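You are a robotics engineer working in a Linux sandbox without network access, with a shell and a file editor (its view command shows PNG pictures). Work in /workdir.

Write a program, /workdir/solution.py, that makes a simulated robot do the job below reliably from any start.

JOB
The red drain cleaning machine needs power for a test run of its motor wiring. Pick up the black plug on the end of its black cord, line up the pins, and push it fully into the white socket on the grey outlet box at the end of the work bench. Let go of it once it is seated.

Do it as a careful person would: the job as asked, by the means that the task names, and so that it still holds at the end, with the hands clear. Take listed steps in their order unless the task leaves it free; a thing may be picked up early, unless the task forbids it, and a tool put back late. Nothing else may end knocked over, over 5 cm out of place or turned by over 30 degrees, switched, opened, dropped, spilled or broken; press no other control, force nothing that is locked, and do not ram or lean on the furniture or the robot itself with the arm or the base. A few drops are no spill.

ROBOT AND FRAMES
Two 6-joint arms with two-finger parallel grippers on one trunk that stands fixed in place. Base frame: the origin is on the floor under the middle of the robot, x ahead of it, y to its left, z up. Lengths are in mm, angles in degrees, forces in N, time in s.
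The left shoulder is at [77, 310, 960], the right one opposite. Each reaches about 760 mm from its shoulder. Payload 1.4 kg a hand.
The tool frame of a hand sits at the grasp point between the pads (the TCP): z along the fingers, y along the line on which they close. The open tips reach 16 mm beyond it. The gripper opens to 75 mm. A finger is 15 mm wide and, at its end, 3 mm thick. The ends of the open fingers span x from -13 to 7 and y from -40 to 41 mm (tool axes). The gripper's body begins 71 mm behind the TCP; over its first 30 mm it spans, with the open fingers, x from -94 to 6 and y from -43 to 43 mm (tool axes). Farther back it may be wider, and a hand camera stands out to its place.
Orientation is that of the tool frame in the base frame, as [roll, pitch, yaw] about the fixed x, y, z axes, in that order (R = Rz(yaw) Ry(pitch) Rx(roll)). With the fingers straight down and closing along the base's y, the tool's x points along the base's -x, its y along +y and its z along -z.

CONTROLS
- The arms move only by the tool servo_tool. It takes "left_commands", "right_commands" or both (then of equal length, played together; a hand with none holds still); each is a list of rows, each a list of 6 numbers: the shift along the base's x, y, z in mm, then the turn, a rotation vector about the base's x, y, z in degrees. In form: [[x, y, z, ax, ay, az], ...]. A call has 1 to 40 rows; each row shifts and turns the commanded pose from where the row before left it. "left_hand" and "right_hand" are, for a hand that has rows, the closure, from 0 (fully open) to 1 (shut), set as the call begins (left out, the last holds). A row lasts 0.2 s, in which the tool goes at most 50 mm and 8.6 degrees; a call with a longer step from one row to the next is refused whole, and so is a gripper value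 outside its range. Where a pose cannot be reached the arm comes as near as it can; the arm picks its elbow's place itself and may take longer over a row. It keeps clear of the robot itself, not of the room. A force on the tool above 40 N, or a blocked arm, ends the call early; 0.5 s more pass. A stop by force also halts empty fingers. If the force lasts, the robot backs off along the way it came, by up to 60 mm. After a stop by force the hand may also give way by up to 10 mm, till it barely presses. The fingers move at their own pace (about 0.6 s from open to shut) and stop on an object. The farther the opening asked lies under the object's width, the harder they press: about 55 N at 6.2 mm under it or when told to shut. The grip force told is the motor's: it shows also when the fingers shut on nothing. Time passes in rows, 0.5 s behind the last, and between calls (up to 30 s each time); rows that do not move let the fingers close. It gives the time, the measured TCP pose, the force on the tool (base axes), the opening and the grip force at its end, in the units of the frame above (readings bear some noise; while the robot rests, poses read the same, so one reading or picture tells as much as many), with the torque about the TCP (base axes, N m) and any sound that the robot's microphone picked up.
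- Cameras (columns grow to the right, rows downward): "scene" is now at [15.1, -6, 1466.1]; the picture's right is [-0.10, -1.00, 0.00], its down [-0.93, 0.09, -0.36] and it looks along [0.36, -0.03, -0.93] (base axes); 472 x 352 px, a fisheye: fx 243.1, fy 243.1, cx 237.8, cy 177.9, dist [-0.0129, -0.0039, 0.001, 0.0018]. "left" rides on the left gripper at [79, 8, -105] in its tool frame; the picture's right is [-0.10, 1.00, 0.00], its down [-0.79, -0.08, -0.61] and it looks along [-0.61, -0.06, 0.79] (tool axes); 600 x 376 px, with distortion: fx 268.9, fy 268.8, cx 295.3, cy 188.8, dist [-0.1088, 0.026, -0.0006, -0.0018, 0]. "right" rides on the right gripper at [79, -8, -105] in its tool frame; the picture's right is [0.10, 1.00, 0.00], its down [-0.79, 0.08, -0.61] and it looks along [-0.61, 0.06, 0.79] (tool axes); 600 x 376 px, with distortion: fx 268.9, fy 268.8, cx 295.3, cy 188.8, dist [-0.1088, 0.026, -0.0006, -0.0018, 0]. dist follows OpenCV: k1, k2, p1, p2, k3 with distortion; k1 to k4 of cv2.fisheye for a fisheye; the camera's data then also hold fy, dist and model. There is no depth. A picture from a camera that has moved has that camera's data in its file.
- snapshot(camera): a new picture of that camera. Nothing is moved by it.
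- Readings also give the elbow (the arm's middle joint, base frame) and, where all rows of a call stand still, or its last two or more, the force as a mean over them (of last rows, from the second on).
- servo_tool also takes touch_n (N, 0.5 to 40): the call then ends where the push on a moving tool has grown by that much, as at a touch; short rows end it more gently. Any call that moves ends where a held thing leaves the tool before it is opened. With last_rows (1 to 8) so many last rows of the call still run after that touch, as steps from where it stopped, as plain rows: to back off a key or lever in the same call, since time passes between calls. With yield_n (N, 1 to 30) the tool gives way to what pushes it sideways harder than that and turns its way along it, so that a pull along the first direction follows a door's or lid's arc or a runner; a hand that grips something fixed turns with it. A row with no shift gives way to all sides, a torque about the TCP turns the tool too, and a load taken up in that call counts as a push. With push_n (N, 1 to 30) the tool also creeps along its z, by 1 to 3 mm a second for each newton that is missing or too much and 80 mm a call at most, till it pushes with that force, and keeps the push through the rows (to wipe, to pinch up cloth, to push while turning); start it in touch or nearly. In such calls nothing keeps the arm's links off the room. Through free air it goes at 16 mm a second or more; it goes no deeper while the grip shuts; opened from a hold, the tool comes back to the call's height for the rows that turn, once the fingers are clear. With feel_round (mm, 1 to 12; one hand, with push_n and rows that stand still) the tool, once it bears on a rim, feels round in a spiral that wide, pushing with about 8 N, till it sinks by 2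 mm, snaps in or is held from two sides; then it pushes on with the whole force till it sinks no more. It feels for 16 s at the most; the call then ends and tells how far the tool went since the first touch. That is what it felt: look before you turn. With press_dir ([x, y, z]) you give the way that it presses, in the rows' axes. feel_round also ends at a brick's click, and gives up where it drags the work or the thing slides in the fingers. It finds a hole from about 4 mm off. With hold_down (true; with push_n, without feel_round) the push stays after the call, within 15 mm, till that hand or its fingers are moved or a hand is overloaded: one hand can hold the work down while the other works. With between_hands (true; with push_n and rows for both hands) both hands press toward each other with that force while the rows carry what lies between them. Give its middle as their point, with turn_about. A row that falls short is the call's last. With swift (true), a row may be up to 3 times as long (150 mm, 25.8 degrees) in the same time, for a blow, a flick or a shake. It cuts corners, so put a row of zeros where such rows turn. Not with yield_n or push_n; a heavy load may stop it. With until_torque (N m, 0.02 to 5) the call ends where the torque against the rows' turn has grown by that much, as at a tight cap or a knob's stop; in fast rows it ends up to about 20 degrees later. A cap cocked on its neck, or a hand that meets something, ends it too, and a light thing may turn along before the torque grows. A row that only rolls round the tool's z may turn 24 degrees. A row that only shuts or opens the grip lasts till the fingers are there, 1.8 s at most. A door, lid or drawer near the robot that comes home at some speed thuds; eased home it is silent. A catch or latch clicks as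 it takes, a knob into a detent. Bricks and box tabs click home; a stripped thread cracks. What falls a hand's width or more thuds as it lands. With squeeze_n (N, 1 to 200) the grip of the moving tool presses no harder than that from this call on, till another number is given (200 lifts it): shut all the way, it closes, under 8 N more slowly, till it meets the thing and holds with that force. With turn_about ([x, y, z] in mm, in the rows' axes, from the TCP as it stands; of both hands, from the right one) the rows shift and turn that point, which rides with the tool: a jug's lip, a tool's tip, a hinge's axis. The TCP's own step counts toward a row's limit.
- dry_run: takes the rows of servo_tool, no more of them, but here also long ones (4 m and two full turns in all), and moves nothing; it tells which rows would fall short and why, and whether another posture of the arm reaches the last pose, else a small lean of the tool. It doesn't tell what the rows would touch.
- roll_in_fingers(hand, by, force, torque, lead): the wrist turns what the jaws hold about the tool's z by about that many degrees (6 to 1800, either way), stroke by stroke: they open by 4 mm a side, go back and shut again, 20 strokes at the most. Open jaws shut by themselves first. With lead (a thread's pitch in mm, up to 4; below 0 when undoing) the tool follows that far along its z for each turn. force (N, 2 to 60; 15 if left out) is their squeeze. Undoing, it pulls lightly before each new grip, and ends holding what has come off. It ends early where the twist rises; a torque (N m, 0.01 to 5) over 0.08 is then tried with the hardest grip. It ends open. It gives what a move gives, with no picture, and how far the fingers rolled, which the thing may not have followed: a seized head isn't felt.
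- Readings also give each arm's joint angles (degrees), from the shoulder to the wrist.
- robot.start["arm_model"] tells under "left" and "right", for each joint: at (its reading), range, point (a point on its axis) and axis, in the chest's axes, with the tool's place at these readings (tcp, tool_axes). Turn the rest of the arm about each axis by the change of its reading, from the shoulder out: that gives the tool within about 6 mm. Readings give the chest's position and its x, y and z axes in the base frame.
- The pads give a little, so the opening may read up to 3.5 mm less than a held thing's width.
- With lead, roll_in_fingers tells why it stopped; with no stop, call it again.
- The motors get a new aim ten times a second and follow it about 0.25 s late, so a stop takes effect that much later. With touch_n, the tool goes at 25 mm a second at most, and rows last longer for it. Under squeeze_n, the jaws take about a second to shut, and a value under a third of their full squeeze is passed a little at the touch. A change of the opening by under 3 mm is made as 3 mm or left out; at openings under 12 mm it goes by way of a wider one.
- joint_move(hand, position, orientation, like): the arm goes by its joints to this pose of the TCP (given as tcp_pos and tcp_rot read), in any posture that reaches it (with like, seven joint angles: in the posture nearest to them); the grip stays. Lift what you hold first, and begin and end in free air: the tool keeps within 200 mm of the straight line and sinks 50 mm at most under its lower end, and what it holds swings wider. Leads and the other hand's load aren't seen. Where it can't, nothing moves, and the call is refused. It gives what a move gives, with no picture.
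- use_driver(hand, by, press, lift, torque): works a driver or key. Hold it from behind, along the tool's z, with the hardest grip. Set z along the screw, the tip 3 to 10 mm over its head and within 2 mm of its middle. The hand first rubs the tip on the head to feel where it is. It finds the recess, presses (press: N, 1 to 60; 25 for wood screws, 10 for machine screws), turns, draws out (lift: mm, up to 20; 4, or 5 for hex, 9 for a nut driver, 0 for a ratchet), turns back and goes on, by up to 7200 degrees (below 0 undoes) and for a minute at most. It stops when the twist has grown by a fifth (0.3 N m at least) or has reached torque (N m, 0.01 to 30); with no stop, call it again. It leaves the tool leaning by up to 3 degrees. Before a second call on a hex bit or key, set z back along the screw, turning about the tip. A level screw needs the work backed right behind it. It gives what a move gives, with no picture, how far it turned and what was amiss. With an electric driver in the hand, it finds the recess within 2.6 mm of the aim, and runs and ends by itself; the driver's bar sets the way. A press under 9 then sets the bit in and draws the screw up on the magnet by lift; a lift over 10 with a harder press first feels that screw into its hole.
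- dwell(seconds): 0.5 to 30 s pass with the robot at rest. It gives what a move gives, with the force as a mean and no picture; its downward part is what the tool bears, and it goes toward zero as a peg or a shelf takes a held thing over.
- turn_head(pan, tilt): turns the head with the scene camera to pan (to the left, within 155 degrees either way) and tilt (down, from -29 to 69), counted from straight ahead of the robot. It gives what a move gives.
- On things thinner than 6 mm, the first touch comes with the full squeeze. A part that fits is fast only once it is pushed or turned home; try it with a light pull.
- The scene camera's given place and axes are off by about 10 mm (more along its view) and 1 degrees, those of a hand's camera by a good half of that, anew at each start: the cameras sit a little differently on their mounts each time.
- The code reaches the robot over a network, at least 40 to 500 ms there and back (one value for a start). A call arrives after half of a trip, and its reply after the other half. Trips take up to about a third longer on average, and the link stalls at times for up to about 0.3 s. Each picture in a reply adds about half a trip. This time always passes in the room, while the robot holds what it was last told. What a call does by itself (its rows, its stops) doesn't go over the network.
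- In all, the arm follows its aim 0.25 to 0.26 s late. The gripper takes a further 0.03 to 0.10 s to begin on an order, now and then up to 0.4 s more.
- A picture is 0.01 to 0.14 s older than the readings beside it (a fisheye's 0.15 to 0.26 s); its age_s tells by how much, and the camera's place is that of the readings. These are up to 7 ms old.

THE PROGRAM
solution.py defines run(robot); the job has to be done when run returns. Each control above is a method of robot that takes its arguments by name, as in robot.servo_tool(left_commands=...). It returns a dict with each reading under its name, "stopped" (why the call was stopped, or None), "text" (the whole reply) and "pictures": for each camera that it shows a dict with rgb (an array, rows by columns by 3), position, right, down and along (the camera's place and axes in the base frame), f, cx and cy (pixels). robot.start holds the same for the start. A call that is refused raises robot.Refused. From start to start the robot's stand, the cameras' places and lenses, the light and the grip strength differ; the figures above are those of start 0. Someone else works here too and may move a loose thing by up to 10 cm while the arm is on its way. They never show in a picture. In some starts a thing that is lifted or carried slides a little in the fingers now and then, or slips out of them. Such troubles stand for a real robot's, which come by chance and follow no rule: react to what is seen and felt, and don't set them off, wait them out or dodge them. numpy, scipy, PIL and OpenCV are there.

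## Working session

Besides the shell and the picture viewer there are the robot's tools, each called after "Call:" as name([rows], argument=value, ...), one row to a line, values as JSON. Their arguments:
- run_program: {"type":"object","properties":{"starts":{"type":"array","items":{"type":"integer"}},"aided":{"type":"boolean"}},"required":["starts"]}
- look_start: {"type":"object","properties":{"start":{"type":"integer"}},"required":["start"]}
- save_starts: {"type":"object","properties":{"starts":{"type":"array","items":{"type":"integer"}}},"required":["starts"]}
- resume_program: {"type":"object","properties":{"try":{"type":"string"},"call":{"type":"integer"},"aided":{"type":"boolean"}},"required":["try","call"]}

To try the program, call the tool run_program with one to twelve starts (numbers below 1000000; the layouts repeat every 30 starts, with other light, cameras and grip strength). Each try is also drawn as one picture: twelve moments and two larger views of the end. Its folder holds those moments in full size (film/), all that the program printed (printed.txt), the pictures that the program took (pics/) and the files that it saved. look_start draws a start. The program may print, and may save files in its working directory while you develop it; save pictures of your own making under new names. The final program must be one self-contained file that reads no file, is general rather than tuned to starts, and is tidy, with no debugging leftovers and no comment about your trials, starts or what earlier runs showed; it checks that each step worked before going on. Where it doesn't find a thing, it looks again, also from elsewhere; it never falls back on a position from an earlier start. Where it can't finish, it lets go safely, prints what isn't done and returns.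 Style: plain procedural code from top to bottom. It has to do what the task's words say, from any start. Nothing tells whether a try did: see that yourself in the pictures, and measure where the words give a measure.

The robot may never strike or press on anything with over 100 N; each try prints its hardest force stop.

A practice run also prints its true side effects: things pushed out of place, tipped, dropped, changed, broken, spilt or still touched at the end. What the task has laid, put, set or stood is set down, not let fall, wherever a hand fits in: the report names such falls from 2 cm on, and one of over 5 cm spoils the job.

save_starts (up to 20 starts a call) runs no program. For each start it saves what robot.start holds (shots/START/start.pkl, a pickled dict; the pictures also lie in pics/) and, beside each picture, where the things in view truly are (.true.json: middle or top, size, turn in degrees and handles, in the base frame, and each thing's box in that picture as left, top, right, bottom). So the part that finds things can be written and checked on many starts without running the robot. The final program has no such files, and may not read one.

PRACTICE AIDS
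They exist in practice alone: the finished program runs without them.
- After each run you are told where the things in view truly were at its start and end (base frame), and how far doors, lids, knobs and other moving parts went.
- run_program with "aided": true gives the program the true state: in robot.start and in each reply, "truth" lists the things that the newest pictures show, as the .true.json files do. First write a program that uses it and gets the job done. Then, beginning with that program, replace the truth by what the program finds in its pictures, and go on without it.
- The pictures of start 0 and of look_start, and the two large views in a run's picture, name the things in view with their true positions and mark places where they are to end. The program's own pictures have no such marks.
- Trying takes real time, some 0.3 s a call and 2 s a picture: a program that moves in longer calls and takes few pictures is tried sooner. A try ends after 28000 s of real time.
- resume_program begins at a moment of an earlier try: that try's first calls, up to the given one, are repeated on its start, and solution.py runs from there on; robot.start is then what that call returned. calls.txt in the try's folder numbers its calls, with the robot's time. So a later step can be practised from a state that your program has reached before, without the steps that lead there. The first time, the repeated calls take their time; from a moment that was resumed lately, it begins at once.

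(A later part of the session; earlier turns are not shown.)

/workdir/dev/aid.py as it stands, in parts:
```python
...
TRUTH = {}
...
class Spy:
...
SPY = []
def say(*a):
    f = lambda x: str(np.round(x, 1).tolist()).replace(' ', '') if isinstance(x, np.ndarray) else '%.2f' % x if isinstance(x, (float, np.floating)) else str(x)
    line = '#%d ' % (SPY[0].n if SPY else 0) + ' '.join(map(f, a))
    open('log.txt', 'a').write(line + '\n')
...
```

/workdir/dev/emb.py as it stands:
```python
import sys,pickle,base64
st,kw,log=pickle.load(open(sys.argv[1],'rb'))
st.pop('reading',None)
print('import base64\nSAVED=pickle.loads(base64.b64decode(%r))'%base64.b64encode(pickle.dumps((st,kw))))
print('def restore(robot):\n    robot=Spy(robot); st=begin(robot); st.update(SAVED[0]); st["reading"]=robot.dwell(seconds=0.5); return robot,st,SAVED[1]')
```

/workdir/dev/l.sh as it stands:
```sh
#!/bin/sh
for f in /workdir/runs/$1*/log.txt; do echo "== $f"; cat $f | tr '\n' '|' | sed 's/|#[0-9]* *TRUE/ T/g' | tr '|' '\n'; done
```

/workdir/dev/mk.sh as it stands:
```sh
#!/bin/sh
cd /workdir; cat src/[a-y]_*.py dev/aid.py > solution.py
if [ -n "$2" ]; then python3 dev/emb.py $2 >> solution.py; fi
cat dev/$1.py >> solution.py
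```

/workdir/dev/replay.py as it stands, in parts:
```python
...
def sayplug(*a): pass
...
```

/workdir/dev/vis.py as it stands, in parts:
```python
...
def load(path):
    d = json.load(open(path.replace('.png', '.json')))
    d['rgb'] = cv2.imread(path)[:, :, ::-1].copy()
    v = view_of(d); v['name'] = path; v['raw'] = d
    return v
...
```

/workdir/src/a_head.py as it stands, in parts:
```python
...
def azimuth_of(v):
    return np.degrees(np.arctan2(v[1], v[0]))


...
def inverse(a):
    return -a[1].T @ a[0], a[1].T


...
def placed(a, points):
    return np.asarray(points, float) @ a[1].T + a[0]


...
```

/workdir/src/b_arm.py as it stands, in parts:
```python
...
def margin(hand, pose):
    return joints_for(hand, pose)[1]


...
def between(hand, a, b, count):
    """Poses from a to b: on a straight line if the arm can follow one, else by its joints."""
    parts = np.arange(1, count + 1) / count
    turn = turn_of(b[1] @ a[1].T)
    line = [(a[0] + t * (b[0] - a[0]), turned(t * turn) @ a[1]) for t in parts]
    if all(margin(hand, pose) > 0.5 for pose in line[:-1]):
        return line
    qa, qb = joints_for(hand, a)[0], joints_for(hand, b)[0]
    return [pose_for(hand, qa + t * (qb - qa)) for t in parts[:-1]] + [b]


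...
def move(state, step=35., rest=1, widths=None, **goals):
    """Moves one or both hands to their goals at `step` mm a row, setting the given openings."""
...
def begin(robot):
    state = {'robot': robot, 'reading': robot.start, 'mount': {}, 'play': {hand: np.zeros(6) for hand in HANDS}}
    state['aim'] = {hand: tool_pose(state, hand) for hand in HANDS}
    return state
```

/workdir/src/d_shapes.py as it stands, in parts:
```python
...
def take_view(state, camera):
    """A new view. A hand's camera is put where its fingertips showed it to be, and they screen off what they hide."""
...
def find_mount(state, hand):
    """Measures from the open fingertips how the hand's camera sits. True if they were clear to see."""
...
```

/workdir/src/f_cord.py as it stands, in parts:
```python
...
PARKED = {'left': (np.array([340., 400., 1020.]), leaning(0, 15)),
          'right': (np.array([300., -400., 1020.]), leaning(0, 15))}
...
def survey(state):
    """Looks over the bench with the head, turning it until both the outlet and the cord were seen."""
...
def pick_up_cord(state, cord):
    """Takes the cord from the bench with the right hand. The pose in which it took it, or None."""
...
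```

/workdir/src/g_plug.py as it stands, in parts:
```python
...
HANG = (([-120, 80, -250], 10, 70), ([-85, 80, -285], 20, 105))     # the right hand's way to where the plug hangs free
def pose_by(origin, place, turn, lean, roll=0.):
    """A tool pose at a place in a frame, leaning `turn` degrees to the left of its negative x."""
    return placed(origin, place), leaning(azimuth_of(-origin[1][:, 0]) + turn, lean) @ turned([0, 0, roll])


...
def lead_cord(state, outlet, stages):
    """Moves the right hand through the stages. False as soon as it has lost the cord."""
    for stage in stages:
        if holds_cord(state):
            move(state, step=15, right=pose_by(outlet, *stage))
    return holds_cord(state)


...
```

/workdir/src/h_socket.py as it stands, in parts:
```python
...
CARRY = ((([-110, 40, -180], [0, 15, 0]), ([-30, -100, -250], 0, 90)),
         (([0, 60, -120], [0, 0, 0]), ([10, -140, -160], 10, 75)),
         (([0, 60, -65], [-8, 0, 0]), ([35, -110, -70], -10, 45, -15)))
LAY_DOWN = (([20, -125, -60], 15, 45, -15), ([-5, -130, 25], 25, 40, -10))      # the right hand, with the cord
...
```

```bash
cd /workdir; dev/l.sh 034 | grep -v 'box \|approach\|aside' | sed 's/ pos \[[^]]*\] rot \[[^]]*\]//' | cut -c1-150; grep -h -A6 'parts dish' shots/*/pics/*.true.json shots/*/*.true.json 2>/dev/null | head -30
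```

```text
== /workdir/runs/034_start0/log.txt
#10 bench plug 0.77 [8.9,1.4,7.9] T  [-188.8,109.6,62.0] 135.00 90
#16 cord 7.90 T  [-188.8,109.6,62.0] 135.00 90
#21 hanging 0.88 [-95.2,-46.6,66.6] [-7.5,40.8,18.2] -8.46
#24 hanging 0.92 [-93.0,-56.2,70.5] [-4.7,42.4,27.3] 9.40
#39 held 0.83 [-1.6,-1.3,2.4] [0.0,-0.1,0.8] -4.94
#48 held 0.75 [-1.7,-1.2,3.6] [-3.4,-0.2,0.9] -4.43
#49   side 0.66 [-1.4,0.5,-47.3] [-3.4,-0.5,0.3] -> [-1.4,5.9,-46.7] [-4.7,-0.5,0.3] T  [-1.4,1.4,-47.0] -134.00 4
#53 held 0.75 [-1.5,-0.9,4.0] [-3.8,-0.2,0.8] -4.10
#54   side 0.64 [1.4,-9.0,-29.7] [1.1,0.2,-0.1] -> [1.4,-4.7,-29.5] [1.6,0.2,-0.1] T  [1.4,-4.2,-29.0] -135.00 1
#57 held 0.74 [-1.6,-0.8,3.9] [-4.1,-0.3,0.7] -4.26
#58   side 0.67 [1.2,-3.8,-26.3] [-0.9,0.2,0.0] -> [1.2,1.3,-26.3] [-1.6,0.2,0.0] T  [0.7,-0.7,-26.0] -135.00 1
#62   side 0.78 [-0.5,1.3,-6.9] [-0.0,-0.4,-0.1] -> [-0.6,-1.5,-9.6] [-0.0,-0.4,-0.1] T  [-1.4,-1.4,-8.0] -135.00 1
#65   side 0.88 [0.0,0.1,-6.5] [-0.1,-0.0,-0.2] -> [0.0,-0.3,-6.4] [-0.1,-0.0,-0.2] T  [-0.7,0.7,-5.0] -135.00 0
#67 down F [-1.2,3.6,-2.9]   T  [0.0,0.0,-2.0] -135.00 1
#68 pushed F [0.5,20.2,-7.9] stopped in row 12 (left hand): the arm was blocked; the commanded pose is now the measured one ['heard: snap'] T  [0.0,0.
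#69 pulled F [-0.7,5.2,2.9]   T  [0.0,0.0,0.0] -135.00 0
#74 sits 0.82 [0.4,-0.3,-0.3] 0.22
== /workdir/runs/034_start1/log.txt
#10 bench plug 0.82 [-24.1,-4.4,2.4] T  [-188.8,109.6,62.0] 135.00 90
#17 cord 7.80 T  [-188.8,109.6,62.0] 133.00 90
#22 hanging 0.75 [-83.3,-26.2,37.7] [-0.5,40.4,12.6] 43.12
#36 held 0.78 [0.7,-2.0,-1.3] [-0.5,0.3,1.2] -8.72
#45 held 0.72 [1.0,-2.0,-1.8] [-0.1,0.4,1.1] -9.18
#46   side 1.00 [-3.7,-3.2,-49.4] [0.6,0.7,0.8] -> [-3.7,-5.2,-50.9] [-2.0,0.8,0.9] T  [-4.9,-6.4,-50.0] -134.00 3
#49 held 0.79 [0.8,-1.8,-2.1] [-0.4,0.2,1.2] -9.59
#50   side 0.97 [0.2,-7.9,-27.0] [1.0,0.1,-0.1] -> [0.1,-3.7,-27.3] [0.6,0.1,-0.1] T  [-0.7,-3.5,-27.0] -133.00 1
#53 held 0.76 [0.9,-2.0,-2.2] [-0.6,0.2,1.1] -9.71
#54   side 0.99 [0.6,-2.2,-26.1] [-0.0,-0.0,-0.0] -> [0.5,2.0,-26.7] [-0.3,-0.0,-0.0] T  [0.0,1.4,-26.0] -133.00 1
#58   side 1.00 [-0.3,-1.5,-8.2] [0.8,-0.0,-0.1] -> [-0.3,-4.1,-10.2] [0.8,0.0,-0.1] T  [-0.7,-3.5,-9.0] -133.00 1
#62   side 0.96 [-0.6,-0.6,-6.5] [0.6,0.0,-0.0] -> [-0.6,-1.1,-6.4] [0.6,0.0,-0.0] T  [-0.7,-0.7,-5.0] -133.00 1
#66   side 0.80 [-0.3,0.0,-5.5] [0.7,-0.1,-0.1] -> [-0.3,0.4,-5.0] [0.7,-0.1,-0.1] T  [-0.7,0.7,-4.0] -133.00 0
#68 down F [-2.3,5.2,-1.3]   T  [0.0,0.0,-2.0] -133.00 1
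#69 pushed F [-1.8,7.0,-4.7]  ['heard: snap'] T  [0.0,0.0,0.0] -133.00 1
#70 pulled F [-3.0,7.8,0.1]   T  [0.0,0.0,0.0] -133.00 0
#75 sits 0.70 [0.4,-0.2,-0.0] 0.30
#81 sits 0.51 [-0.2,-0.1,0.1] 1.18 T end [0.0,0.0,0.0] -133.00 0
== /workdir/runs/034_start14/log.txt
#10 bench plug 0.87 [7.7,7.6,4.0] T  [-188.8,109.6,62.0] 135.00 90
#16 cord 7.80 T  [-188.8,111.0,62.0] 137.00 90
#21 hanging 0.87 [-98.2,-46.9,68.3] [-8.7,38.2,18.3] 23.47
#34 held 0.82 [0.3,0.0,0.4] [1.8,-0.2,0.7] -6.65
#43 held 0.82 [0.2,0.1,1.4] [-1.1,-0.3,0.4] -6.18
#44   side 0.80 [2.8,1.9,-45.9] [-3.7,0.3,-0.1] -> [2.7,7.1,-45.7] [-4.7,0.3,-0.1] T  [2.1,3.5,-46.0] -134.00 4
#48 held 0.79 [0.1,-0.2,1.3] [-1.2,0.0,0.4] -6.29
#49   side 0.72 [2.7,-5.5,-28.7] [1.9,0.5,0.2] -> [2.6,-2.0,-28.7] [2.0,0.5,0.2] T  [2.1,-2.1,-28.0] -134.00 1
#53 held 0.80 [0.0,-0.6,1.3] [-1.1,-0.0,0.4] -6.34
#54   side 0.95 [-1.1,-3.2,-28.2] [-0.3,-0.3,-0.1] -> [-1.1,0.2,-28.3] [-0.4,-0.3,-0.1] T  [-1.4,-1.4,-28.0] -134.00 1
#58   side 0.97 [0.5,1.6,-6.8] [-0.3,-0.1,-0.3] -> [0.4,-0.0,-9.2] [-0.3,-0.1,-0.3] T  [-0.7,-0.7,-8.0] -134.00 1
#60 down F [-1.8,1.6,-3.0]   T  [-0.7,-0.7,-2.0] -134.00 1
#61 pushed F [-2.3,6.4,-4.3]  ['heard: snap'] T  [0.0,0.0,0.0] -134.00 0
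#62 pulled F [-0.6,6.1,0.3]   T  [0.0,0.0,0.0] -135.00 0
#67 sits 0.73 [0.4,-0.3,-0.4] 0.25
#73 sits 0.77 [0.4,-0.2,0.7] 0.52 T end [0.0,0.0,0.0] -134.00 0
== /workdir/runs/034_start15/log.txt
#10 bench plug 0.80 [-6.4,-13.6,2.3] T  [-188.8,109.6,62.0] 135.00 90
#17 cord 7.70 T  [-189.5,107.5,62.0] 129.00 90
#22 hanging 0.82 [-80.2,-23.8,61.2] [-2.1,43.2,16.7] 28.36
#34 held 0.85 [1.0,-1.4,0.1] [-0.3,-0.7,1.4] -7.30
#42 held 0.82 [1.8,-1.1,0.3] [-2.6,0.0,0.7] -7.60
#43   side 0.87 [2.9,1.9,-46.4] [-0.9,0.9,0.1] -> [2.9,6.2,-46.7] [-1.8,0.9,0.1] T  [2.1,3.5,-47.0] -133.00 3
#47 held 0.81 [1.8,-1.0,0.4] [-2.3,-0.0,0.7] -7.42
#48   side 0.73 [-0.6,-6.4,-29.6] [1.4,-0.2,-0.3] -> [-0.6,-3.9,-30.2] [1.1,-0.2,-0.2] T  [-1.4,-4.2,-29.0] -133.00 1
#52 held 0.80 [1.8,-0.9,-0.1] [-2.3,-0.1,0.8] -7.97
#53   side 0.75 [-0.6,-2.6,-27.7] [0.6,0.1,-0.1] -> [-0.6,0.0,-28.3] [0.3,0.1,-0.1] T  [-1.4,-1.4,-28.0] -134.00 1
#57   side 0.70 [1.5,1.4,-2.8] [-0.0,0.4,0.6] -> [1.5,-1.7,-4.3] [-0.0,0.4,0.6] T  [-1.4,-1.4,-2.0] -134.00 2
#61   side 0.83 [-2.2,-2.0,-10.2] [0.7,-0.3,-0.4] -> [-2.2,-2.4,-9.2] [0.7,-0.3,-0.4] T  [-4.2,-1.4,-7.0] -133.00 1
#64   side 0.93 [-0.2,-0.5,-6.8] [0.1,0.1,0.2] -> [-0.3,-0.6,-7.2] [0.1,0.1,0.1] T  [-2.1,0.7,-5.0] -134.00 2
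#66 down F [-0.9,7.1,-1.3]   T  [-2.8,1.4,-1.0] -133.00 2
#67 pushed F [-0.6,10.1,-3.6]   T  [-3.5,-0.7,-2.0] -134.00 2
#68 pulled F [-1.9,-0.1,0.1]   T  [-4.9,-9.2,-12.0] -134.00 2
#73 held 0.83 [1.5,-0.5,0.8] [-2.5,0.0,0.7] -7.04
#74   side 0.78 [2.5,0.1,-42.5] [0.1,0.3,0.4] -> [2.4,4.7,-43.3] [-0.2,0.3,0.4] T  [1.4,2.8,-43.0] -134.00 2
#78 held 0.85 [1.4,-0.2,0.2] [-2.6,-0.2,0.7] -7.68
#79   side 0.72 [-1.3,-5.3,-30.3] [0.1,-0.6,-0.3] -> [-1.3,-1.7,-31.1] [-0.1,-0.6,-0.3] T  [-1.4,-2.8,-30.0] -133.00 2
#83   side 0.62 [-0.1,1.9,-4.9] [-0.9,0.2,-0.2] -> [-0.2,-2.9,-7.8] [-0.9,0.2,-0.2] T  [-3.5,-0.7,-4.0] -133.00 3
#87   side 0.82 [-0.6,0.4,-4.7] [0.6,0.2,0.0] -> [-0.6,-0.1,-4.4] [0.6,0.2,0.0] T  [-3.5,2.1,-1.0] -133.00 1
#89 down F [-1.8,5.8,-2.4]   T  [-3.5,0.7,0.0] -133.00 2
#90 pushed F [-1.4,8.1,-2.9]   T  [-3.5,0.7,0.0] -133.00 2
#91 pulled F [-2.1,3.1,0.4]   T  [-4.2,-9.9,-17.0] -133.00 2
#96 held 0.77 [1.6,-0.3,0.6] [-2.5,-0.0,0.4] -7.27
#97   side 0.76 [1.5,4.3,-39.5] [0.2,0.1,0.0] -> [1.5,9.1,-39.7] [-1.2,0.1,0.0] T  [0.7,6.4,-39.0] -134.00 2
#101 held 0.83 [1.7,-0.5,0.2] [-2.1,-0.1,0.3] -7.56
#102   side 0.73 [-0.7,-4.0,-29.6] [1.8,-0.0,-0.3] -> [-0.7,-1.0,-30.3] [1.3,0.0,-0.3] T  [-1.4,-1.4,-29.0] -134.00 0
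#106 held 0.80 [1.8,-0.3,0.6] [-2.4,0.1,0.5] -7.25
#107   side 0.72 [0.1,-1.3,-25.8] [0.3,0.3,0.3] -> [0.1,2.1,-26.5] [0.1,0.3,0.4] T  [-0.7,0.7,-26.0] -134.00 2
#111   side 0.63 [-0.1,1.2,-6.6] [0.1,-0.1,-0.1] -> [-0.1,-2.5,-8.7] [0.1,-0.1,-0.1] T  [-2.8,-1.4,-6.0] -134.00 2
#115   side 0.94 [0.3,1.6,-7.9] [0.2,-0.1,0.1] -> [0.3,2.2,-6.6] [0.2,-0.1,0.2] T  [-1.4,2.8,-4.0] -134.00 2
#117 down F [-2.3,2.4,-2.3]   T  [-3.5,0.7,0.0] -134.00 1
#118 pushed F [-1.0,1.0,-2.5]   T  [-3.5,0.7,0.0] -134.00 1
#119 pulled F [-2.4,2.4,0.6]   T  [-4.9,-6.4,-13.0] -134.00 2
#123 held 0.80 [1.8,-0.5,0.6] [-2.9,-0.0,0.5] -7.28
#124   side 0.78 [1.5,-0.7,-43.0] [-0.3,-0.1,0.3] -> [1.5,4.0,-43.6] [-2.0,-0.1,0.3] T  [0.7,2.1,-43.0] -134.00 2
#128 held 0.85 [1.9,-0.3,0.0] [-3.5,0.3,0.6] -8.00
#129   side 0.72 [-0.1,-9.0,-29.4] [1.7,0.6,0.0] -> [-0.2,-5.4,-29.3] [1.2,0.6,0.0] T  [-1.4,-7.1,-29.0] -135.00 2
#133 held 0.82 [2.0,-0.1,0.2] [-3.5,0.3,0.8] -7.85
#134   side 0.75 [-0.9,-4.4,-27.1] [0.5,-0.0,-0.3] -> [-0.9,-1.0,-28.1] [-0.6,0.0,-0.3] T  [-1.4,-2.8,-27.0] -134.00 3
#137   side 0.59 [0.0,-1.9,-6.9] [0.3,-0.1,-0.1] -> [-0.0,-6.2,-9.7] [0.3,-0.1,-0.1] T  [-2.1,-4.9,-8.0] -134.00 2
#141   side 0.98 [1.1,-1.7,-6.7] [-0.1,0.2,0.3] -> [1.1,-1.6,-5.2] [-0.1,0.2,0.3] T  [-0.7,-0.7,-3.0] -135.00 2
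#143 down F [0.8,10.1,-3.5]   T  [-0.7,-2.1,-2.0] -135.00 2
#144 pushed F [1.1,16.3,-4.4]  ['heard: snap'] T  [-0.7,-0.7,0.0] -135.00 1
#145 pulled F [0.8,11.6,-1.4]   T  [-0.7,-0.7,0.0] -135.00 1
#150 sits 0.70 [0.1,-0.2,0.1] 0.57
#156 sits 0.58 [-0.2,-0.1,-0.4] 0.79 T end [0.0,0.0,0.0] -135.00 0
== /workdir/runs/034_start16/log.txt
#9 bench plug 0.88 [-2.3,-25.7,-1.5] T  [-189.5,110.3,62.0] 135.00 90
#15 cord 7.80 T  [-188.1,110.3,62.0] 136.00 90
#20 hanging 0.85 [-95.5,-36.9,66.5] [-7.2,40.5,17.7] 35.61
#33 held 0.86 [-1.5,-0.3,0.8] [0.5,-0.6,0.6] -6.47
#41 held 0.84 [-0.5,-0.6,-0.0] [0.9,-0.3,0.3] -7.25
#42   side 0.71 [-5.0,7.7,-42.3] [2.2,0.8,-0.2] -> [-5.1,4.9,-43.7] [-1.0,0.8,-0.2] T  [-5.7,4.2,-43.0] -135.00 2
#46 held 0.82 [-0.7,-0.3,-0.2] [0.5,-0.2,0.5] -7.49
#47   side 0.73 [1.2,-3.7,-28.0] [0.7,-0.2,0.3] -> [1.2,-0.0,-28.2] [0.2,-0.2,0.3] T  [1.4,-0.0,-28.0] -135.00 1
#51   side 0.98 [0.8,0.9,-6.3] [-0.2,-0.0,0.0] -> [0.7,0.3,-7.2] [-0.2,-0.0,0.0] T  [0.7,0.7,-6.0] -135.00 2
#53 down F [-2.1,1.3,-3.7]   T  [0.0,0.0,-2.0] -135.00 1
#54 pushed F [-1.8,4.5,-2.6]  ['heard: snap'] T  [0.0,0.0,0.0] -135.00 0
#55 pulled F [-1.3,5.7,-0.2]   T  [0.0,0.0,0.0] -135.00 0
#60 sits 0.58 [0.2,-0.1,0.7] 0.25
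#66 sits 0.64 [0.0,-0.3,0.9] 0.76 T end [0.0,0.0,0.0] -135.00 0
== /workdir/runs/034_start17/log.txt
#10 bench plug 0.84 [-27.1,21.3,11.6] T  [-188.8,109.6,62.0] 135.00 90
#16 cord 7.80 T  [-188.8,109.6,62.0] 136.00 90
#21 hanging 0.90 [-102.2,-45.0,81.1] [-5.4,36.9,14.0] 15.91
#35 held 0.80 [-2.7,0.9,1.8] [1.6,1.0,-0.9] -5.25
#43 held 0.68 [-1.9,-0.7,1.8] [2.4,1.8,-0.1] -5.12
#44   side 0.74 [-4.0,1.3,-43.8] [0.6,-0.0,0.5] -> [-4.1,4.9,-44.6] [-1.5,-0.0,0.5] T  [-4.9,3.5,-43.0] -135.00 4
#48 held 0.66 [-1.7,-0.2,1.9] [2.2,1.6,0.0] -5.11
#49   side 0.74 [-0.4,-4.7,-29.7] [2.6,0.1,-0.4] -> [-0.4,-1.1,-29.6] [1.4,0.1,-0.4] T  [-0.7,-2.1,-29.0] -134.00 2
#53   side 0.98 [0.7,-1.2,-7.6] [0.3,0.1,0.2] -> [0.6,-1.3,-8.0] [0.3,0.1,0.2] T  [1.4,-2.8,-7.0] -135.00 2
#56   side 1.00 [0.3,-0.2,-6.6] [-0.1,0.0,0.1] -> [0.3,-0.1,-6.4] [-0.1,0.0,0.1] T  [1.4,-1.4,-6.0] -135.00 3
#58 down F [-2.0,2.7,-1.3]   T  [-0.0,-1.4,-2.0] -134.00 2
#59 pushed F [-2.2,2.1,-0.3]  ['heard: snap'] T  [0.7,-0.7,0.0] -135.00 1
#60 pulled F [-1.2,6.4,0.7]   T  [0.7,-0.7,0.0] -135.00 1
#65 sits 0.75 [0.5,-0.3,0.8] 0.20
#71 sits 0.78 [0.6,-0.4,0.8] 0.63 T end [0.0,0.0,0.0] -135.00 0
== /workdir/runs/034_start2/log.txt
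#10 bench plug 0.80 [-33.9,19.6,-4.5] T  [-188.8,109.6,62.0] 135.00 90
#17 cord 7.60 T  [-188.8,109.6,62.0] 136.00 90
#22 hanging 0.83 [-93.4,-19.9,46.0] [-2.1,38.0,8.7] 21.84
#35 held 0.84 [-0.0,-0.8,2.4] [-0.2,-0.8,2.2] -5.02
#43 held 0.82 [0.8,-1.1,2.0] [0.1,-0.7,0.7] -5.31
#44   side 1.00 [-1.9,-0.0,-45.5] [0.1,0.5,-0.7] -> [-2.0,-1.5,-46.6] [-2.3,0.5,-0.6] T  [-2.1,-4.9,-46.0] -132.00 3
#47 held 0.81 [1.0,-0.5,2.4] [0.1,-0.7,0.5] -4.96
#48   side 0.89 [1.4,-5.7,-28.9] [1.1,-0.3,-0.9] -> [1.4,-1.8,-28.5] [0.6,-0.3,-0.8] T  [1.4,-2.8,-28.0] -132.00 1
#52   side 0.97 [-0.1,0.8,-7.3] [-0.1,-0.1,0.0] -> [-0.1,-0.7,-7.8] [-0.1,-0.1,0.0] T  [-0.0,-1.4,-7.0] -133.00 1
#54 down F [-3.9,-3.0,-1.8]   T  [0.0,0.0,-2.0] -133.00 1
#55 pushed F [-1.9,2.8,-1.0]  ['heard: snap'] T  [0.0,0.0,0.0] -133.00 0
#56 pulled F [-2.1,4.5,0.6]   T  [0.0,0.0,0.0] -133.00 0
#61 sits 0.60 [0.1,-0.1,0.6] 0.29
#67 sits 0.70 [0.8,-0.3,0.9] 0.38 T end [0.0,0.0,0.0] -133.00 0
== /workdir/runs/034_start7/log.txt
#9 bench plug 0.81 [-36.6,-16.6,-7.1] T  [-189.5,110.3,62.0] 135.00 90
#17 cord 7.60 T  [-190.9,108.9,62.0] 131.00 90
#22 hanging 0.78 [-99.3,-36.9,97.6] [-2.9,41.9,10.1] 13.37
#36 held 0.70 [0.7,-0.5,2.3] [0.7,-1.2,-1.1] -4.99
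#45 held 0.82 [1.1,-0.3,4.2] [-1.5,-0.3,-0.6] -3.45
#46   side 0.60 [-1.4,4.9,-43.7] [-2.7,1.7,1.4] -> [-1.4,2.4,-45.5] [-4.5,1.7,1.4] T  [-2.8,-1.4,-45.0] -135.00 6
#50 held 0.80 [1.1,0.4,3.9] [-1.9,-0.2,-0.6] -3.82
#51   side 0.76 [2.2,-2.4,-28.1] [-0.3,-0.1,-0.4] -> [2.2,1.1,-28.9] [-1.5,-0.1,-0.4] T  [1.4,-0.0,-28.0] -134.00 1
#55   side 0.73 [0.7,0.8,-5.4] [0.1,-0.0,0.1] -> [0.7,1.6,-6.3] [0.1,0.0,0.1] T  [-1.4,1.4,-5.0] -134.00 1
#59   side 0.75 [-0.3,0.7,-7.3] [0.0,-0.2,-0.2] -> [-0.3,-0.5,-8.0] [0.0,-0.2,-0.2] T  [-2.1,0.7,-6.0] -134.00 1
#61 down F [-1.8,-0.3,-2.0]   T  [-0.7,0.7,-3.0] -134.00 1
#62 pushed F [-0.6,4.5,-1.6]  ['heard: snap'] T  [0.0,0.0,0.0] -134.00 1
#63 pulled F [-1.8,-2.1,-0.6]   T  [0.0,0.0,0.0] -134.00 0
#68 sits 0.64 [-0.1,-0.1,0.2] 0.88
#74 sits 0.56 [-0.3,-0.1,0.1] 0.69 T end [0.0,0.0,0.0] -134.00 0
```

```bash
cd /workdir; cat > dev/m20.py <<'E'
import pickle,glob,sys,numpy as np
for f in sorted(glob.glob('runs/%s*/state.pkl'%sys.argv[1])):
    st,kw,log=pickle.load(open(f,'rb')); seen={}
    for n,(name,k,rep) in enumerate(log):
        for t in rep.get('truth',[]) or []:
            if 'centre' in t:
                e=(t['centre'],t.get('yaw'))
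                L=seen.setdefault(t['name'],[])
                if not L or np.abs(np.subtract(L[-1][1],e[0])).max()>1.5 or abs((L[-1][2] or 0)-(e[1] or 0))>1.5: L.append((n+1,*e))
    print(f.split('/')[1], {k:v for k,v in seen.items() if len(v)>1 and k not in('machine plug','machine cord')})
if len(sys.argv)>2: print({k:v[0] for k,v in seen.items()})
E
python3 dev/m20.py 034 1; python3 dev/m20.py 033; python3 dev/m20.py 030
```

```text
034_start1 {'steel parts dish': [(1, [686.0, 311.0, 777.0], -135.0), (32, [685.0, 311.0, 777.0], -137.0), (37, [680.0, 304.0, 777.0], -151.0)]}
034_start14 {'steel parts dish': [(7, [721.0, 276.0, 777.0], -135.0), (35, [716.0, 270.0, 777.0], -148.0)]}
034_start15 {'steel parts dish': [(7, [757.0, 311.0, 777.0], -135.0), (21, [757.0, 312.0, 777.0], -133.0)]}
034_start16 {'steel parts dish': [(1, [686.0, 311.0, 777.0], -135.0), (34, [680.0, 305.0, 777.0], -150.0)]}
034_start17 {}
034_start2 {'steel parts dish': [(7, [721.0, 276.0, 777.0], -135.0), (36, [716.0, 269.0, 777.0], -150.0)]}
034_start7 {}
{'machine plug': (1, [605.0, 118.0, 772.0], 135.0), 'bench outlet': (1, [549.0, -94.0, 806.0], -135.0), 'outlet test button': (7, [569.0, -114.0, 808.0], None), 'outlet reset button': (7, [581.0, -125.0, 808.0], None), 'new motor box cover': (7, [766.0, -17.0, 862.0], -135.0), 'machine cord': (7, [791.0, 272.0, 846.0], None), 'steel parts dish': (7, [757.0, 311.0, 777.0], -135.0), 'new motor pulley': (7, [750.0, -190.0, 835.0], None), 'new motor': (7, [829.0, -85.0, 838.0], -135.0), 'spanner': (8, [937.0, 46.0, 764.0], -51.0), 'new motor direction switch': (24, [795.0, -38.0, 909.0], None), 'new motor reset button': (24, [898.0, -22.0, 885.0], None), 'new motor cord locknut': (40, [745.0, -71.0, 859.0], None), 'new motor hose barb': (40, [801.0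, 8.0, 801.0], None)}
033_start0 {'steel parts dish': [(7, [792.0, 276.0, 777.0], -135.0), (39, [787.0, 270.0, 777.0], -149.0)]}
033_start1 {'steel parts dish': [(1, [686.0, 311.0, 777.0], -135.0), (35, [680.0, 305.0, 777.0], -149.0)]}
033_start2 {}
033_start7 {}
030_start0 {'steel parts dish': [(6, [792.0, 276.0, 777.0], -135.0), (35, [788.0, 271.0, 777.0], -146.0)]}
030_start3 {'steel parts dish': [(6, [757.0, 311.0, 777.0], -135.0), (19, [757.0, 313.0, 778.0], -134.0)]}
030_start6 {}
```

View /workdir/runs/034_start17/film.png

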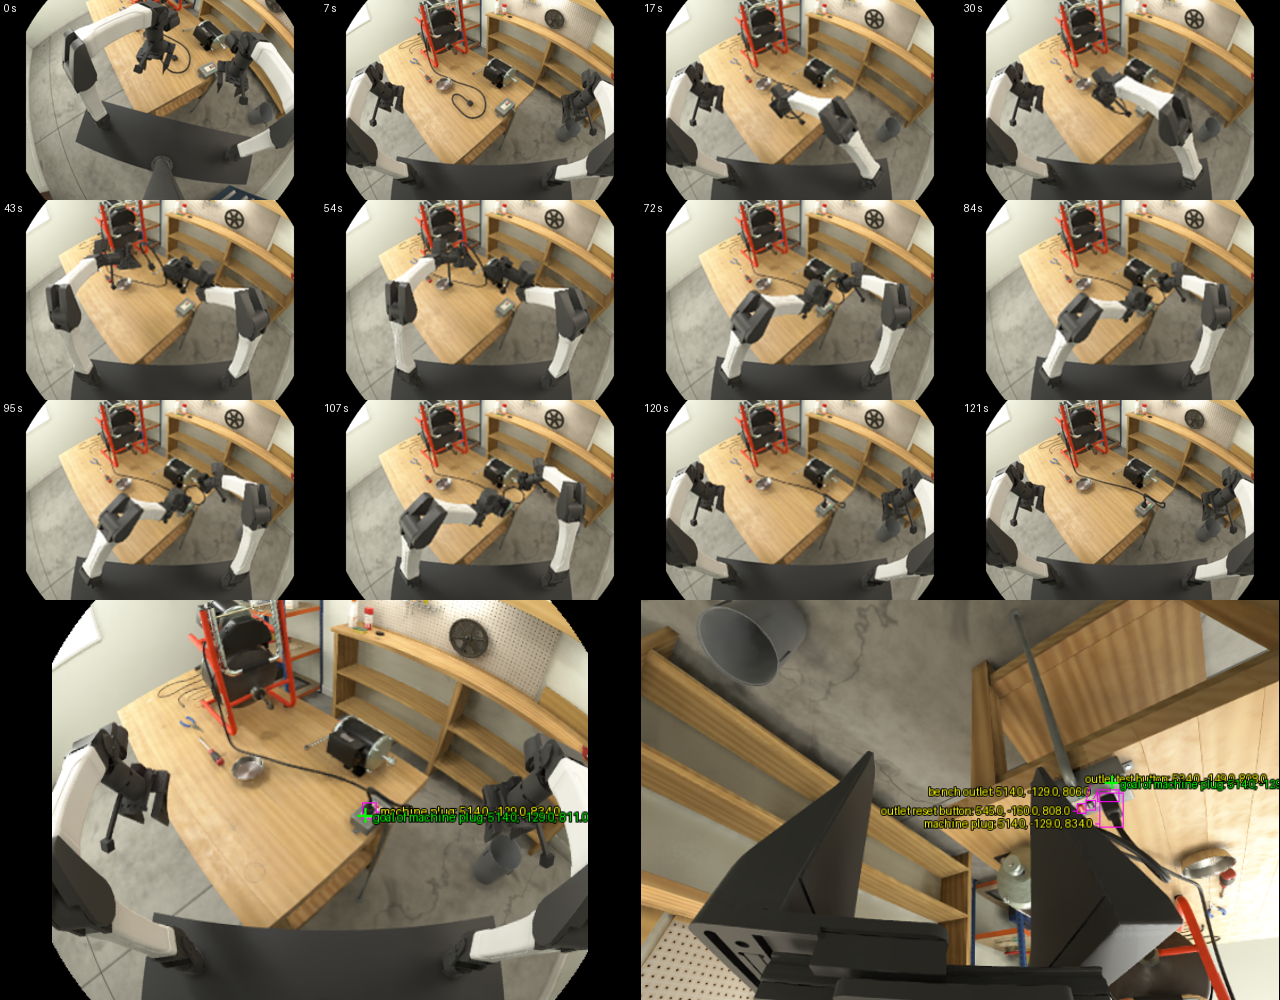

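```bash
cd /workdir; python3 - <<'E'
s=open('src/b_arm.py').read()
s=s.replace("""    if all(margin(hand, pose) > 0.5 for pose in line[:-1]):
""","""    if min(margin(hand, a), margin(hand, b)) < 0 or all(margin(hand, pose) > 0.5 for pose in line[:-1]):
""")
open('src/b_arm.py','w').write(s)
E
cat > dev/e22.py <<'E'
def dish(st, tag):
    take_view(st, 'scene'); t = TRUTH.get('steel parts dish', {}); say(tag, t.get('centre'), t.get('yaw'), t.get('tilt'))
def run(robot):
    robot = Spy(robot); st = begin(robot); SPY.append(robot)
    move(st, **PARKED); find_mount(st, 'right')
    outlet, cord = survey(st)
    say('cord', placed(inverse(outlet), cord[::8])[:, :2])
    g = pick_up_cord(st, cord); say('grip', placed(inverse(outlet), g[0]), azimuth_of(g[1][:, 2]) - 45); dish(st, 'lifted')
    for stage in list(HANG) + [r for _, r in CARRY] + list(LAY_DOWN):
        for p in between('right', st['aim']['right'], pose_by(outlet, *stage), 2):
            move(st, step=15, right=p); dish(st, placed(inverse(outlet), p[0]))
E
dev/mk.sh e22
```

```text
(no output)
```

Call:
run_program(starts=[1], aided=true)

```text
start 1: the program ran to its end; ended at 52 s after 44 calls; force stops 0; side effects: mains cord is still touched; picture: runs/035_start1/film.png
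truly, at the start (base frame, mm): machine plug middle [535.0, 117.0, 772.0], turned 135.0 degrees; bench outlet middle [479.0, -94.0, 806.0], turned -135.0 degrees; outlet test button middle [499.0, -114.0, 808.0], slid to -0.0 (shut 0.0, open 2.0); outlet reset button middle [510.0, -125.0, 808.0], slid to -0.0 (shut 0.0, open 2.0); new motor box cover middle [695.0, -17.0, 862.0], turned -135.0 degrees
truly, at the end (base frame, mm): machine plug middle [654.0, -152.0, 820.0], turned 137.0 degrees; bench outlet middle [479.0, -94.0, 806.0], turned -135.0 degrees; outlet reset button middle [510.0, -125.0, 808.0], slid to -0.0 (shut 0.0, open 2.0); new motor pulley middle [679.0, -191.0, 835.0], turned to 0.0 degrees (shut 0.0, open 360.0); outlet test button middle [499.0, -114.0, 808.0], slid to -0.0 (shut 0.0, open 2.0); new motor cord locknut middle [674.0, -71.0, 859.0], turned to 0.0 degrees (shut 0.0, open 3.0); new motor box cover middle [695.0, -17.0, 862.0], turned -135.0 degrees; new motor middle [758.0, -86.0, 838.0], turned -135.0 degrees; new motor direction switch middle [724.0, -38.0, 909.0], turned to -0.0 degrees (shut -24.0, open 24.0); machine cord middle [742.0, 108.0, 881.0]; spanner middle [866.0, 46.0, 764.0], turned -51.0 degrees; steel parts dish middle [686.0, 311.0, 777.0], turned -135.0 degrees
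truly, parts that move: outlet test button slides from 0 (shut) to 2 (open) mm: -0 at the start, -0 to -0 on the way, -0 at the end; outlet reset button slides from 0 (shut) to 2 (open) mm: -0 at the start, -0 to -0 on the way, -0 at the end; new motor pulley turns from 0 (shut) to 360 (open) degrees: 0 at the start, 0 to 0 on the way, 0 at the end; new motor cord locknut turns from 0 (shut) to 3 (open) degrees: 0 at the start, 0 to 0 on the way, 0 at the end; new motor direction switch turns from -24 (shut) to 24 (open) degrees: -0 at the start, -0 to -0 on the way, -0 at the end
```

```bash
cd /workdir; dev/l.sh 035; python3 - <<'E'
import cv2,numpy as np,glob
fs=sorted(glob.glob('runs/035_start1/pics/*scene.png'))[1:13]
ims=[cv2.resize(cv2.imread(f)[90:250,110:290],None,fx=2.5,fy=2.5,interpolation=cv2.INTER_CUBIC) for f in fs]
cv2.imwrite('pics/a.png',np.vstack([np.hstack(ims[i:i+4]) for i in (0,4,8)]))
E
```

```text
== /workdir/runs/035_start1/log.txt
#4 cord [[-187.5,109.5],[-235.4,113.4],[-283.1,116.0],[-317.3,145.8],[-288.9,181.5],[-242.7,193.9],[-194.8,196.3],[-146.8,196.1],[-101.9,181.5],[-75.1,142.7],[-76.7,95.6],[-101.2,54.7],[-137.1,23.0]]
#8 bench plug 0.84 [-23.8,-1.3,2.5] T  [-188.8,109.6,62.0] 135.00 90
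#11 aside -8.00 0.46
#14 cord 7.90 T  [-188.8,109.6,62.0] 135.00 90
#15 grip [-121.7,204.4,27.8] 5.68
#16 lifted [686.0, 311.0, 777.0] -135.00 0
#18 [-102.4,139.8,-179.9] [686.0, 311.0, 777.0] -135.00 0
#20 [-120.0,80.0,-250.0] [686.0, 311.0, 777.0] -135.00 0
#22 [-102.5,80.0,-267.5] [686.0, 311.0, 777.0] -135.00 0
#24 [-85.0,80.0,-285.0] [686.0, 311.0, 777.0] -135.00 1
#26 [-57.5,-10.0,-267.5] [686.0, 311.0, 777.0] -135.00 0
#28 [-30.0,-100.0,-250.0] [686.0, 311.0, 777.0] -135.00 0
#30 [-10.0,-120.0,-205.0] [686.0, 311.0, 777.0] -135.00 0
#32 [10.0,-140.0,-160.0] [686.0, 311.0, 777.0] -135.00 0
#34 [22.5,-125.0,-115.0] [686.0, 311.0, 777.0] -135.00 0
#36 [35.0,-110.0,-70.0] [686.0, 311.0, 777.0] -135.00 0
#38 [27.5,-117.5,-65.0] [686.0, 311.0, 777.0] -135.00 0
#40 [20.0,-125.0,-60.0] [686.0, 311.0, 777.0] -135.00 0
#42 [7.5,-127.5,-17.5] [686.0, 311.0, 777.0] -135.00 0
#44 [-5.0,-130.0,25.0] [686.0, 311.0, 777.0] -135.00 0
```

View /workdir/pics/a.png

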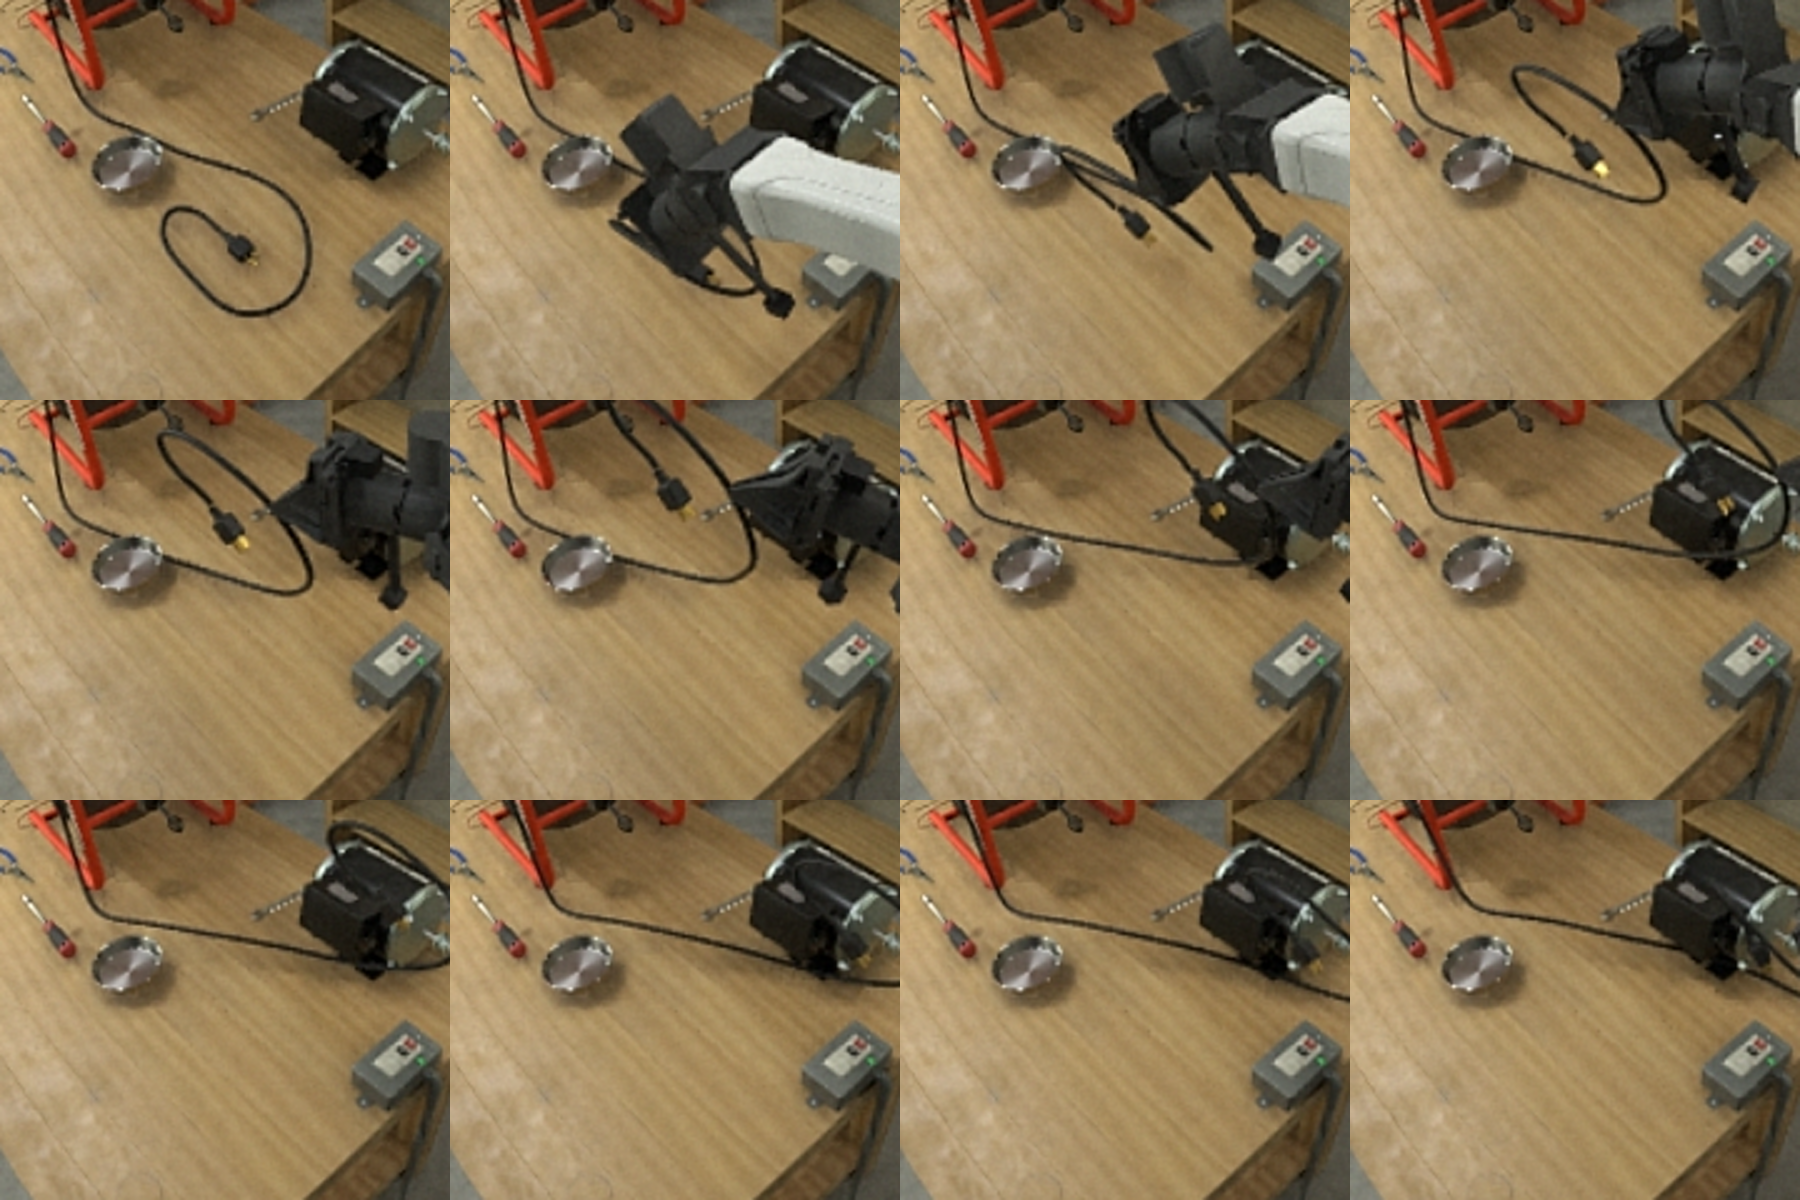

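```bash
cd /workdir; cat > dev/e22.py <<'E'
import os
def dish(st, tag):
    take_view(st, 'scene'); t = TRUTH.get('steel parts dish', {}); say(tag, t.get('centre'), t.get('yaw'), t.get('tilt')); sayplug('')
def run(robot):
    robot = Spy(robot); st = begin(robot); SPY.append(robot)
    say(os.getcwd(), robot.start['left_tcp_pos'])
    k = int(open('/workdir/dev/count').read()); open('/workdir/dev/count', 'w').write(str(k + 1))
    move(st, **PARKED); find_mount(st, 'right')
    outlet, cord = survey(st)
    g = pick_up_cord(st, cord)
    H = [HANG, (([-140, 70, -220], 10, 70), ([-110, 70, -255], 20, 105)), (([-140, 40, -220], 10, 70), ([-100, 40, -265], 20, 105))][k % 3]
    say(k, H)
    lead_cord(st, outlet, H); dish(st, 'hung'); robot.dwell(seconds=20); dish(st, 'waited')
    move(st, step=15, right=pose_by(outlet, *CARRY[0][1])); dish(st, 'carried')
E
echo 0 > dev/count; dev/mk.sh e22
```

```text
(no output)
```

Call:
run_program(starts=[1,16,14], aided=true)

```text
start 1: the program ran to its end; ended at 58 s after 24 calls; force stops 0; side effects: mains cord is still touched; picture: runs/036_start1/film.png
truly, at the start (base frame, mm): machine plug middle [535.0, 117.0, 772.0], turned 135.0 degrees; bench outlet middle [479.0, -94.0, 806.0], turned -135.0 degrees; outlet test button middle [499.0, -114.0, 808.0], slid to -0.0 (shut 0.0, open 2.0); outlet reset button middle [510.0, -125.0, 808.0], slid to -0.0 (shut 0.0, open 2.0); new motor box cover middle [695.0, -17.0, 862.0], turned -135.0 degrees
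truly, at the end (base frame, mm): machine plug middle [655.0, -52.0, 953.0], turned -122.0 degrees; bench outlet middle [479.0, -94.0, 806.0], turned -135.0 degrees; new motor pulley middle [679.0, -191.0, 835.0], turned to 0.0 degrees (shut 0.0, open 360.0); outlet reset button middle [510.0, -125.0, 808.0], slid to -0.0 (shut 0.0, open 2.0); new motor box cover middle [695.0, -17.0, 862.0], turned -135.0 degrees; outlet test button middle [499.0, -114.0, 808.0], slid to -0.0 (shut 0.0, open 2.0); new motor middle [758.0, -86.0, 838.0], turned -135.0 degrees; machine cord middle [757.0, 183.0, 940.0]; spanner middle [866.0, 46.0, 764.0], turned -51.0 degrees; steel parts dish middle [686.0, 311.0, 777.0], turned -135.0 degrees
truly, parts that move: outlet test button slides from 0 (shut) to 2 (open) mm: -0 at the start, -0 to -0 on the way, -0 at the end; outlet reset button slides from 0 (shut) to 2 (open) mm: -0 at the start, -0 to -0 on the way, -0 at the end; new motor pulley turns from 0 (shut) to 360 (open) degrees: 0 at the start, 0 to 0 on the way, 0 at the end

start 16: the program ran to its end; ended at 58 s after 23 calls; force stops 0; side effects: mains cord is still touched; picture: runs/036_start16/film.png
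truly, at the start (base frame, mm): machine plug middle [535.0, 118.0, 772.0], turned 135.0 degrees; bench outlet middle [479.0, -94.0, 806.0], turned -135.0 degrees; outlet test button middle [499.0, -114.0, 808.0], slid to -0.0 (shut 0.0, open 2.0); outlet reset button middle [510.0, -125.0, 808.0], slid to -0.0 (shut 0.0, open 2.0); new motor pulley middle [679.0, -190.0, 835.0], turned to 0.0 degrees (shut 0.0, open 360.0); new motor box cover middle [695.0, -17.0, 862.0], turned -135.0 degrees
truly, at the end (base frame, mm): machine plug middle [647.0, -37.0, 963.0], turned -132.0 degrees; bench outlet middle [479.0, -94.0, 806.0], turned -135.0 degrees; outlet reset button middle [510.0, -125.0, 808.0], slid to -0.0 (shut 0.0, open 2.0); new motor box cover middle [695.0, -17.0, 862.0], turned -135.0 degrees; outlet test button middle [499.0, -114.0, 808.0], slid to -0.0 (shut 0.0, open 2.0); new motor pulley middle [679.0, -190.0, 835.0], turned to 0.0 degrees (shut 0.0, open 360.0); new motor middle [758.0, -86.0, 838.0], turned -135.0 degrees; machine cord middle [756.0, 189.0, 941.0]; steel parts dish middle [686.0, 311.0, 777.0], turned -135.0 degrees; spanner middle [866.0, 46.0, 764.0], turned -51.0 degrees
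truly, parts that move: outlet test button slides from 0 (shut) to 2 (open) mm: -0 at the start, -0 to -0 on the way, -0 at the end; outlet reset button slides from 0 (shut) to 2 (open) mm: -0 at the start, -0 to -0 on the way, -0 at the end; new motor pulley turns from 0 (shut) to 360 (open) degrees: 0 at the start, 0 to 0 on the way, 0 at the end

start 14: the program ran to its end; ended at 56 s after 22 calls; force stops 0; side effects: mains cord is still touched; picture: runs/036_start14/film.png
truly, at the start (base frame, mm): machine plug middle [570.0, 82.0, 772.0], turned 135.0 degrees; bench outlet middle [514.0, -129.0, 806.0], turned -135.0 degrees; outlet test button middle [534.0, -149.0, 808.0], slid to -0.0 (shut 0.0, open 2.0); outlet reset button middle [545.0, -160.0, 808.0], slid to -0.0 (shut 0.0, open 2.0); new motor pulley middle [715.0, -226.0, 835.0], turned to 0.0 degrees (shut 0.0, open 360.0)
truly, at the end (base frame, mm): machine plug middle [683.0, -88.0, 952.0], turned -128.0 degrees; bench outlet middle [514.0, -129.0, 806.0], turned -135.0 degrees; outlet reset button middle [545.0, -160.0, 808.0], slid to -0.0 (shut 0.0, open 2.0); new motor pulley middle [715.0, -226.0, 835.0], turned to 0.0 degrees (shut 0.0, open 360.0); outlet test button middle [534.0, -149.0, 808.0], slid to -0.0 (shut 0.0, open 2.0); new motor box cover middle [730.0, -52.0, 862.0], turned -135.0 degrees; new motor middle [794.0, -121.0, 838.0], turned -135.0 degrees; machine cord middle [790.0, 143.0, 935.0]; spanner middle [902.0, 11.0, 764.0], turned -51.0 degrees
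truly, parts that move: outlet test button slides from 0 (shut) to 2 (open) mm: -0 at the start, -0 to -0 on the way, -0 at the end; outlet reset button slides from 0 (shut) to 2 (open) mm: -0 at the start, -0 to -0 on the way, -0 at the end; new motor pulley turns from 0 (shut) to 360 (open) degrees: 0 at the start, 0 to 0 on the way, 0 at the end
```

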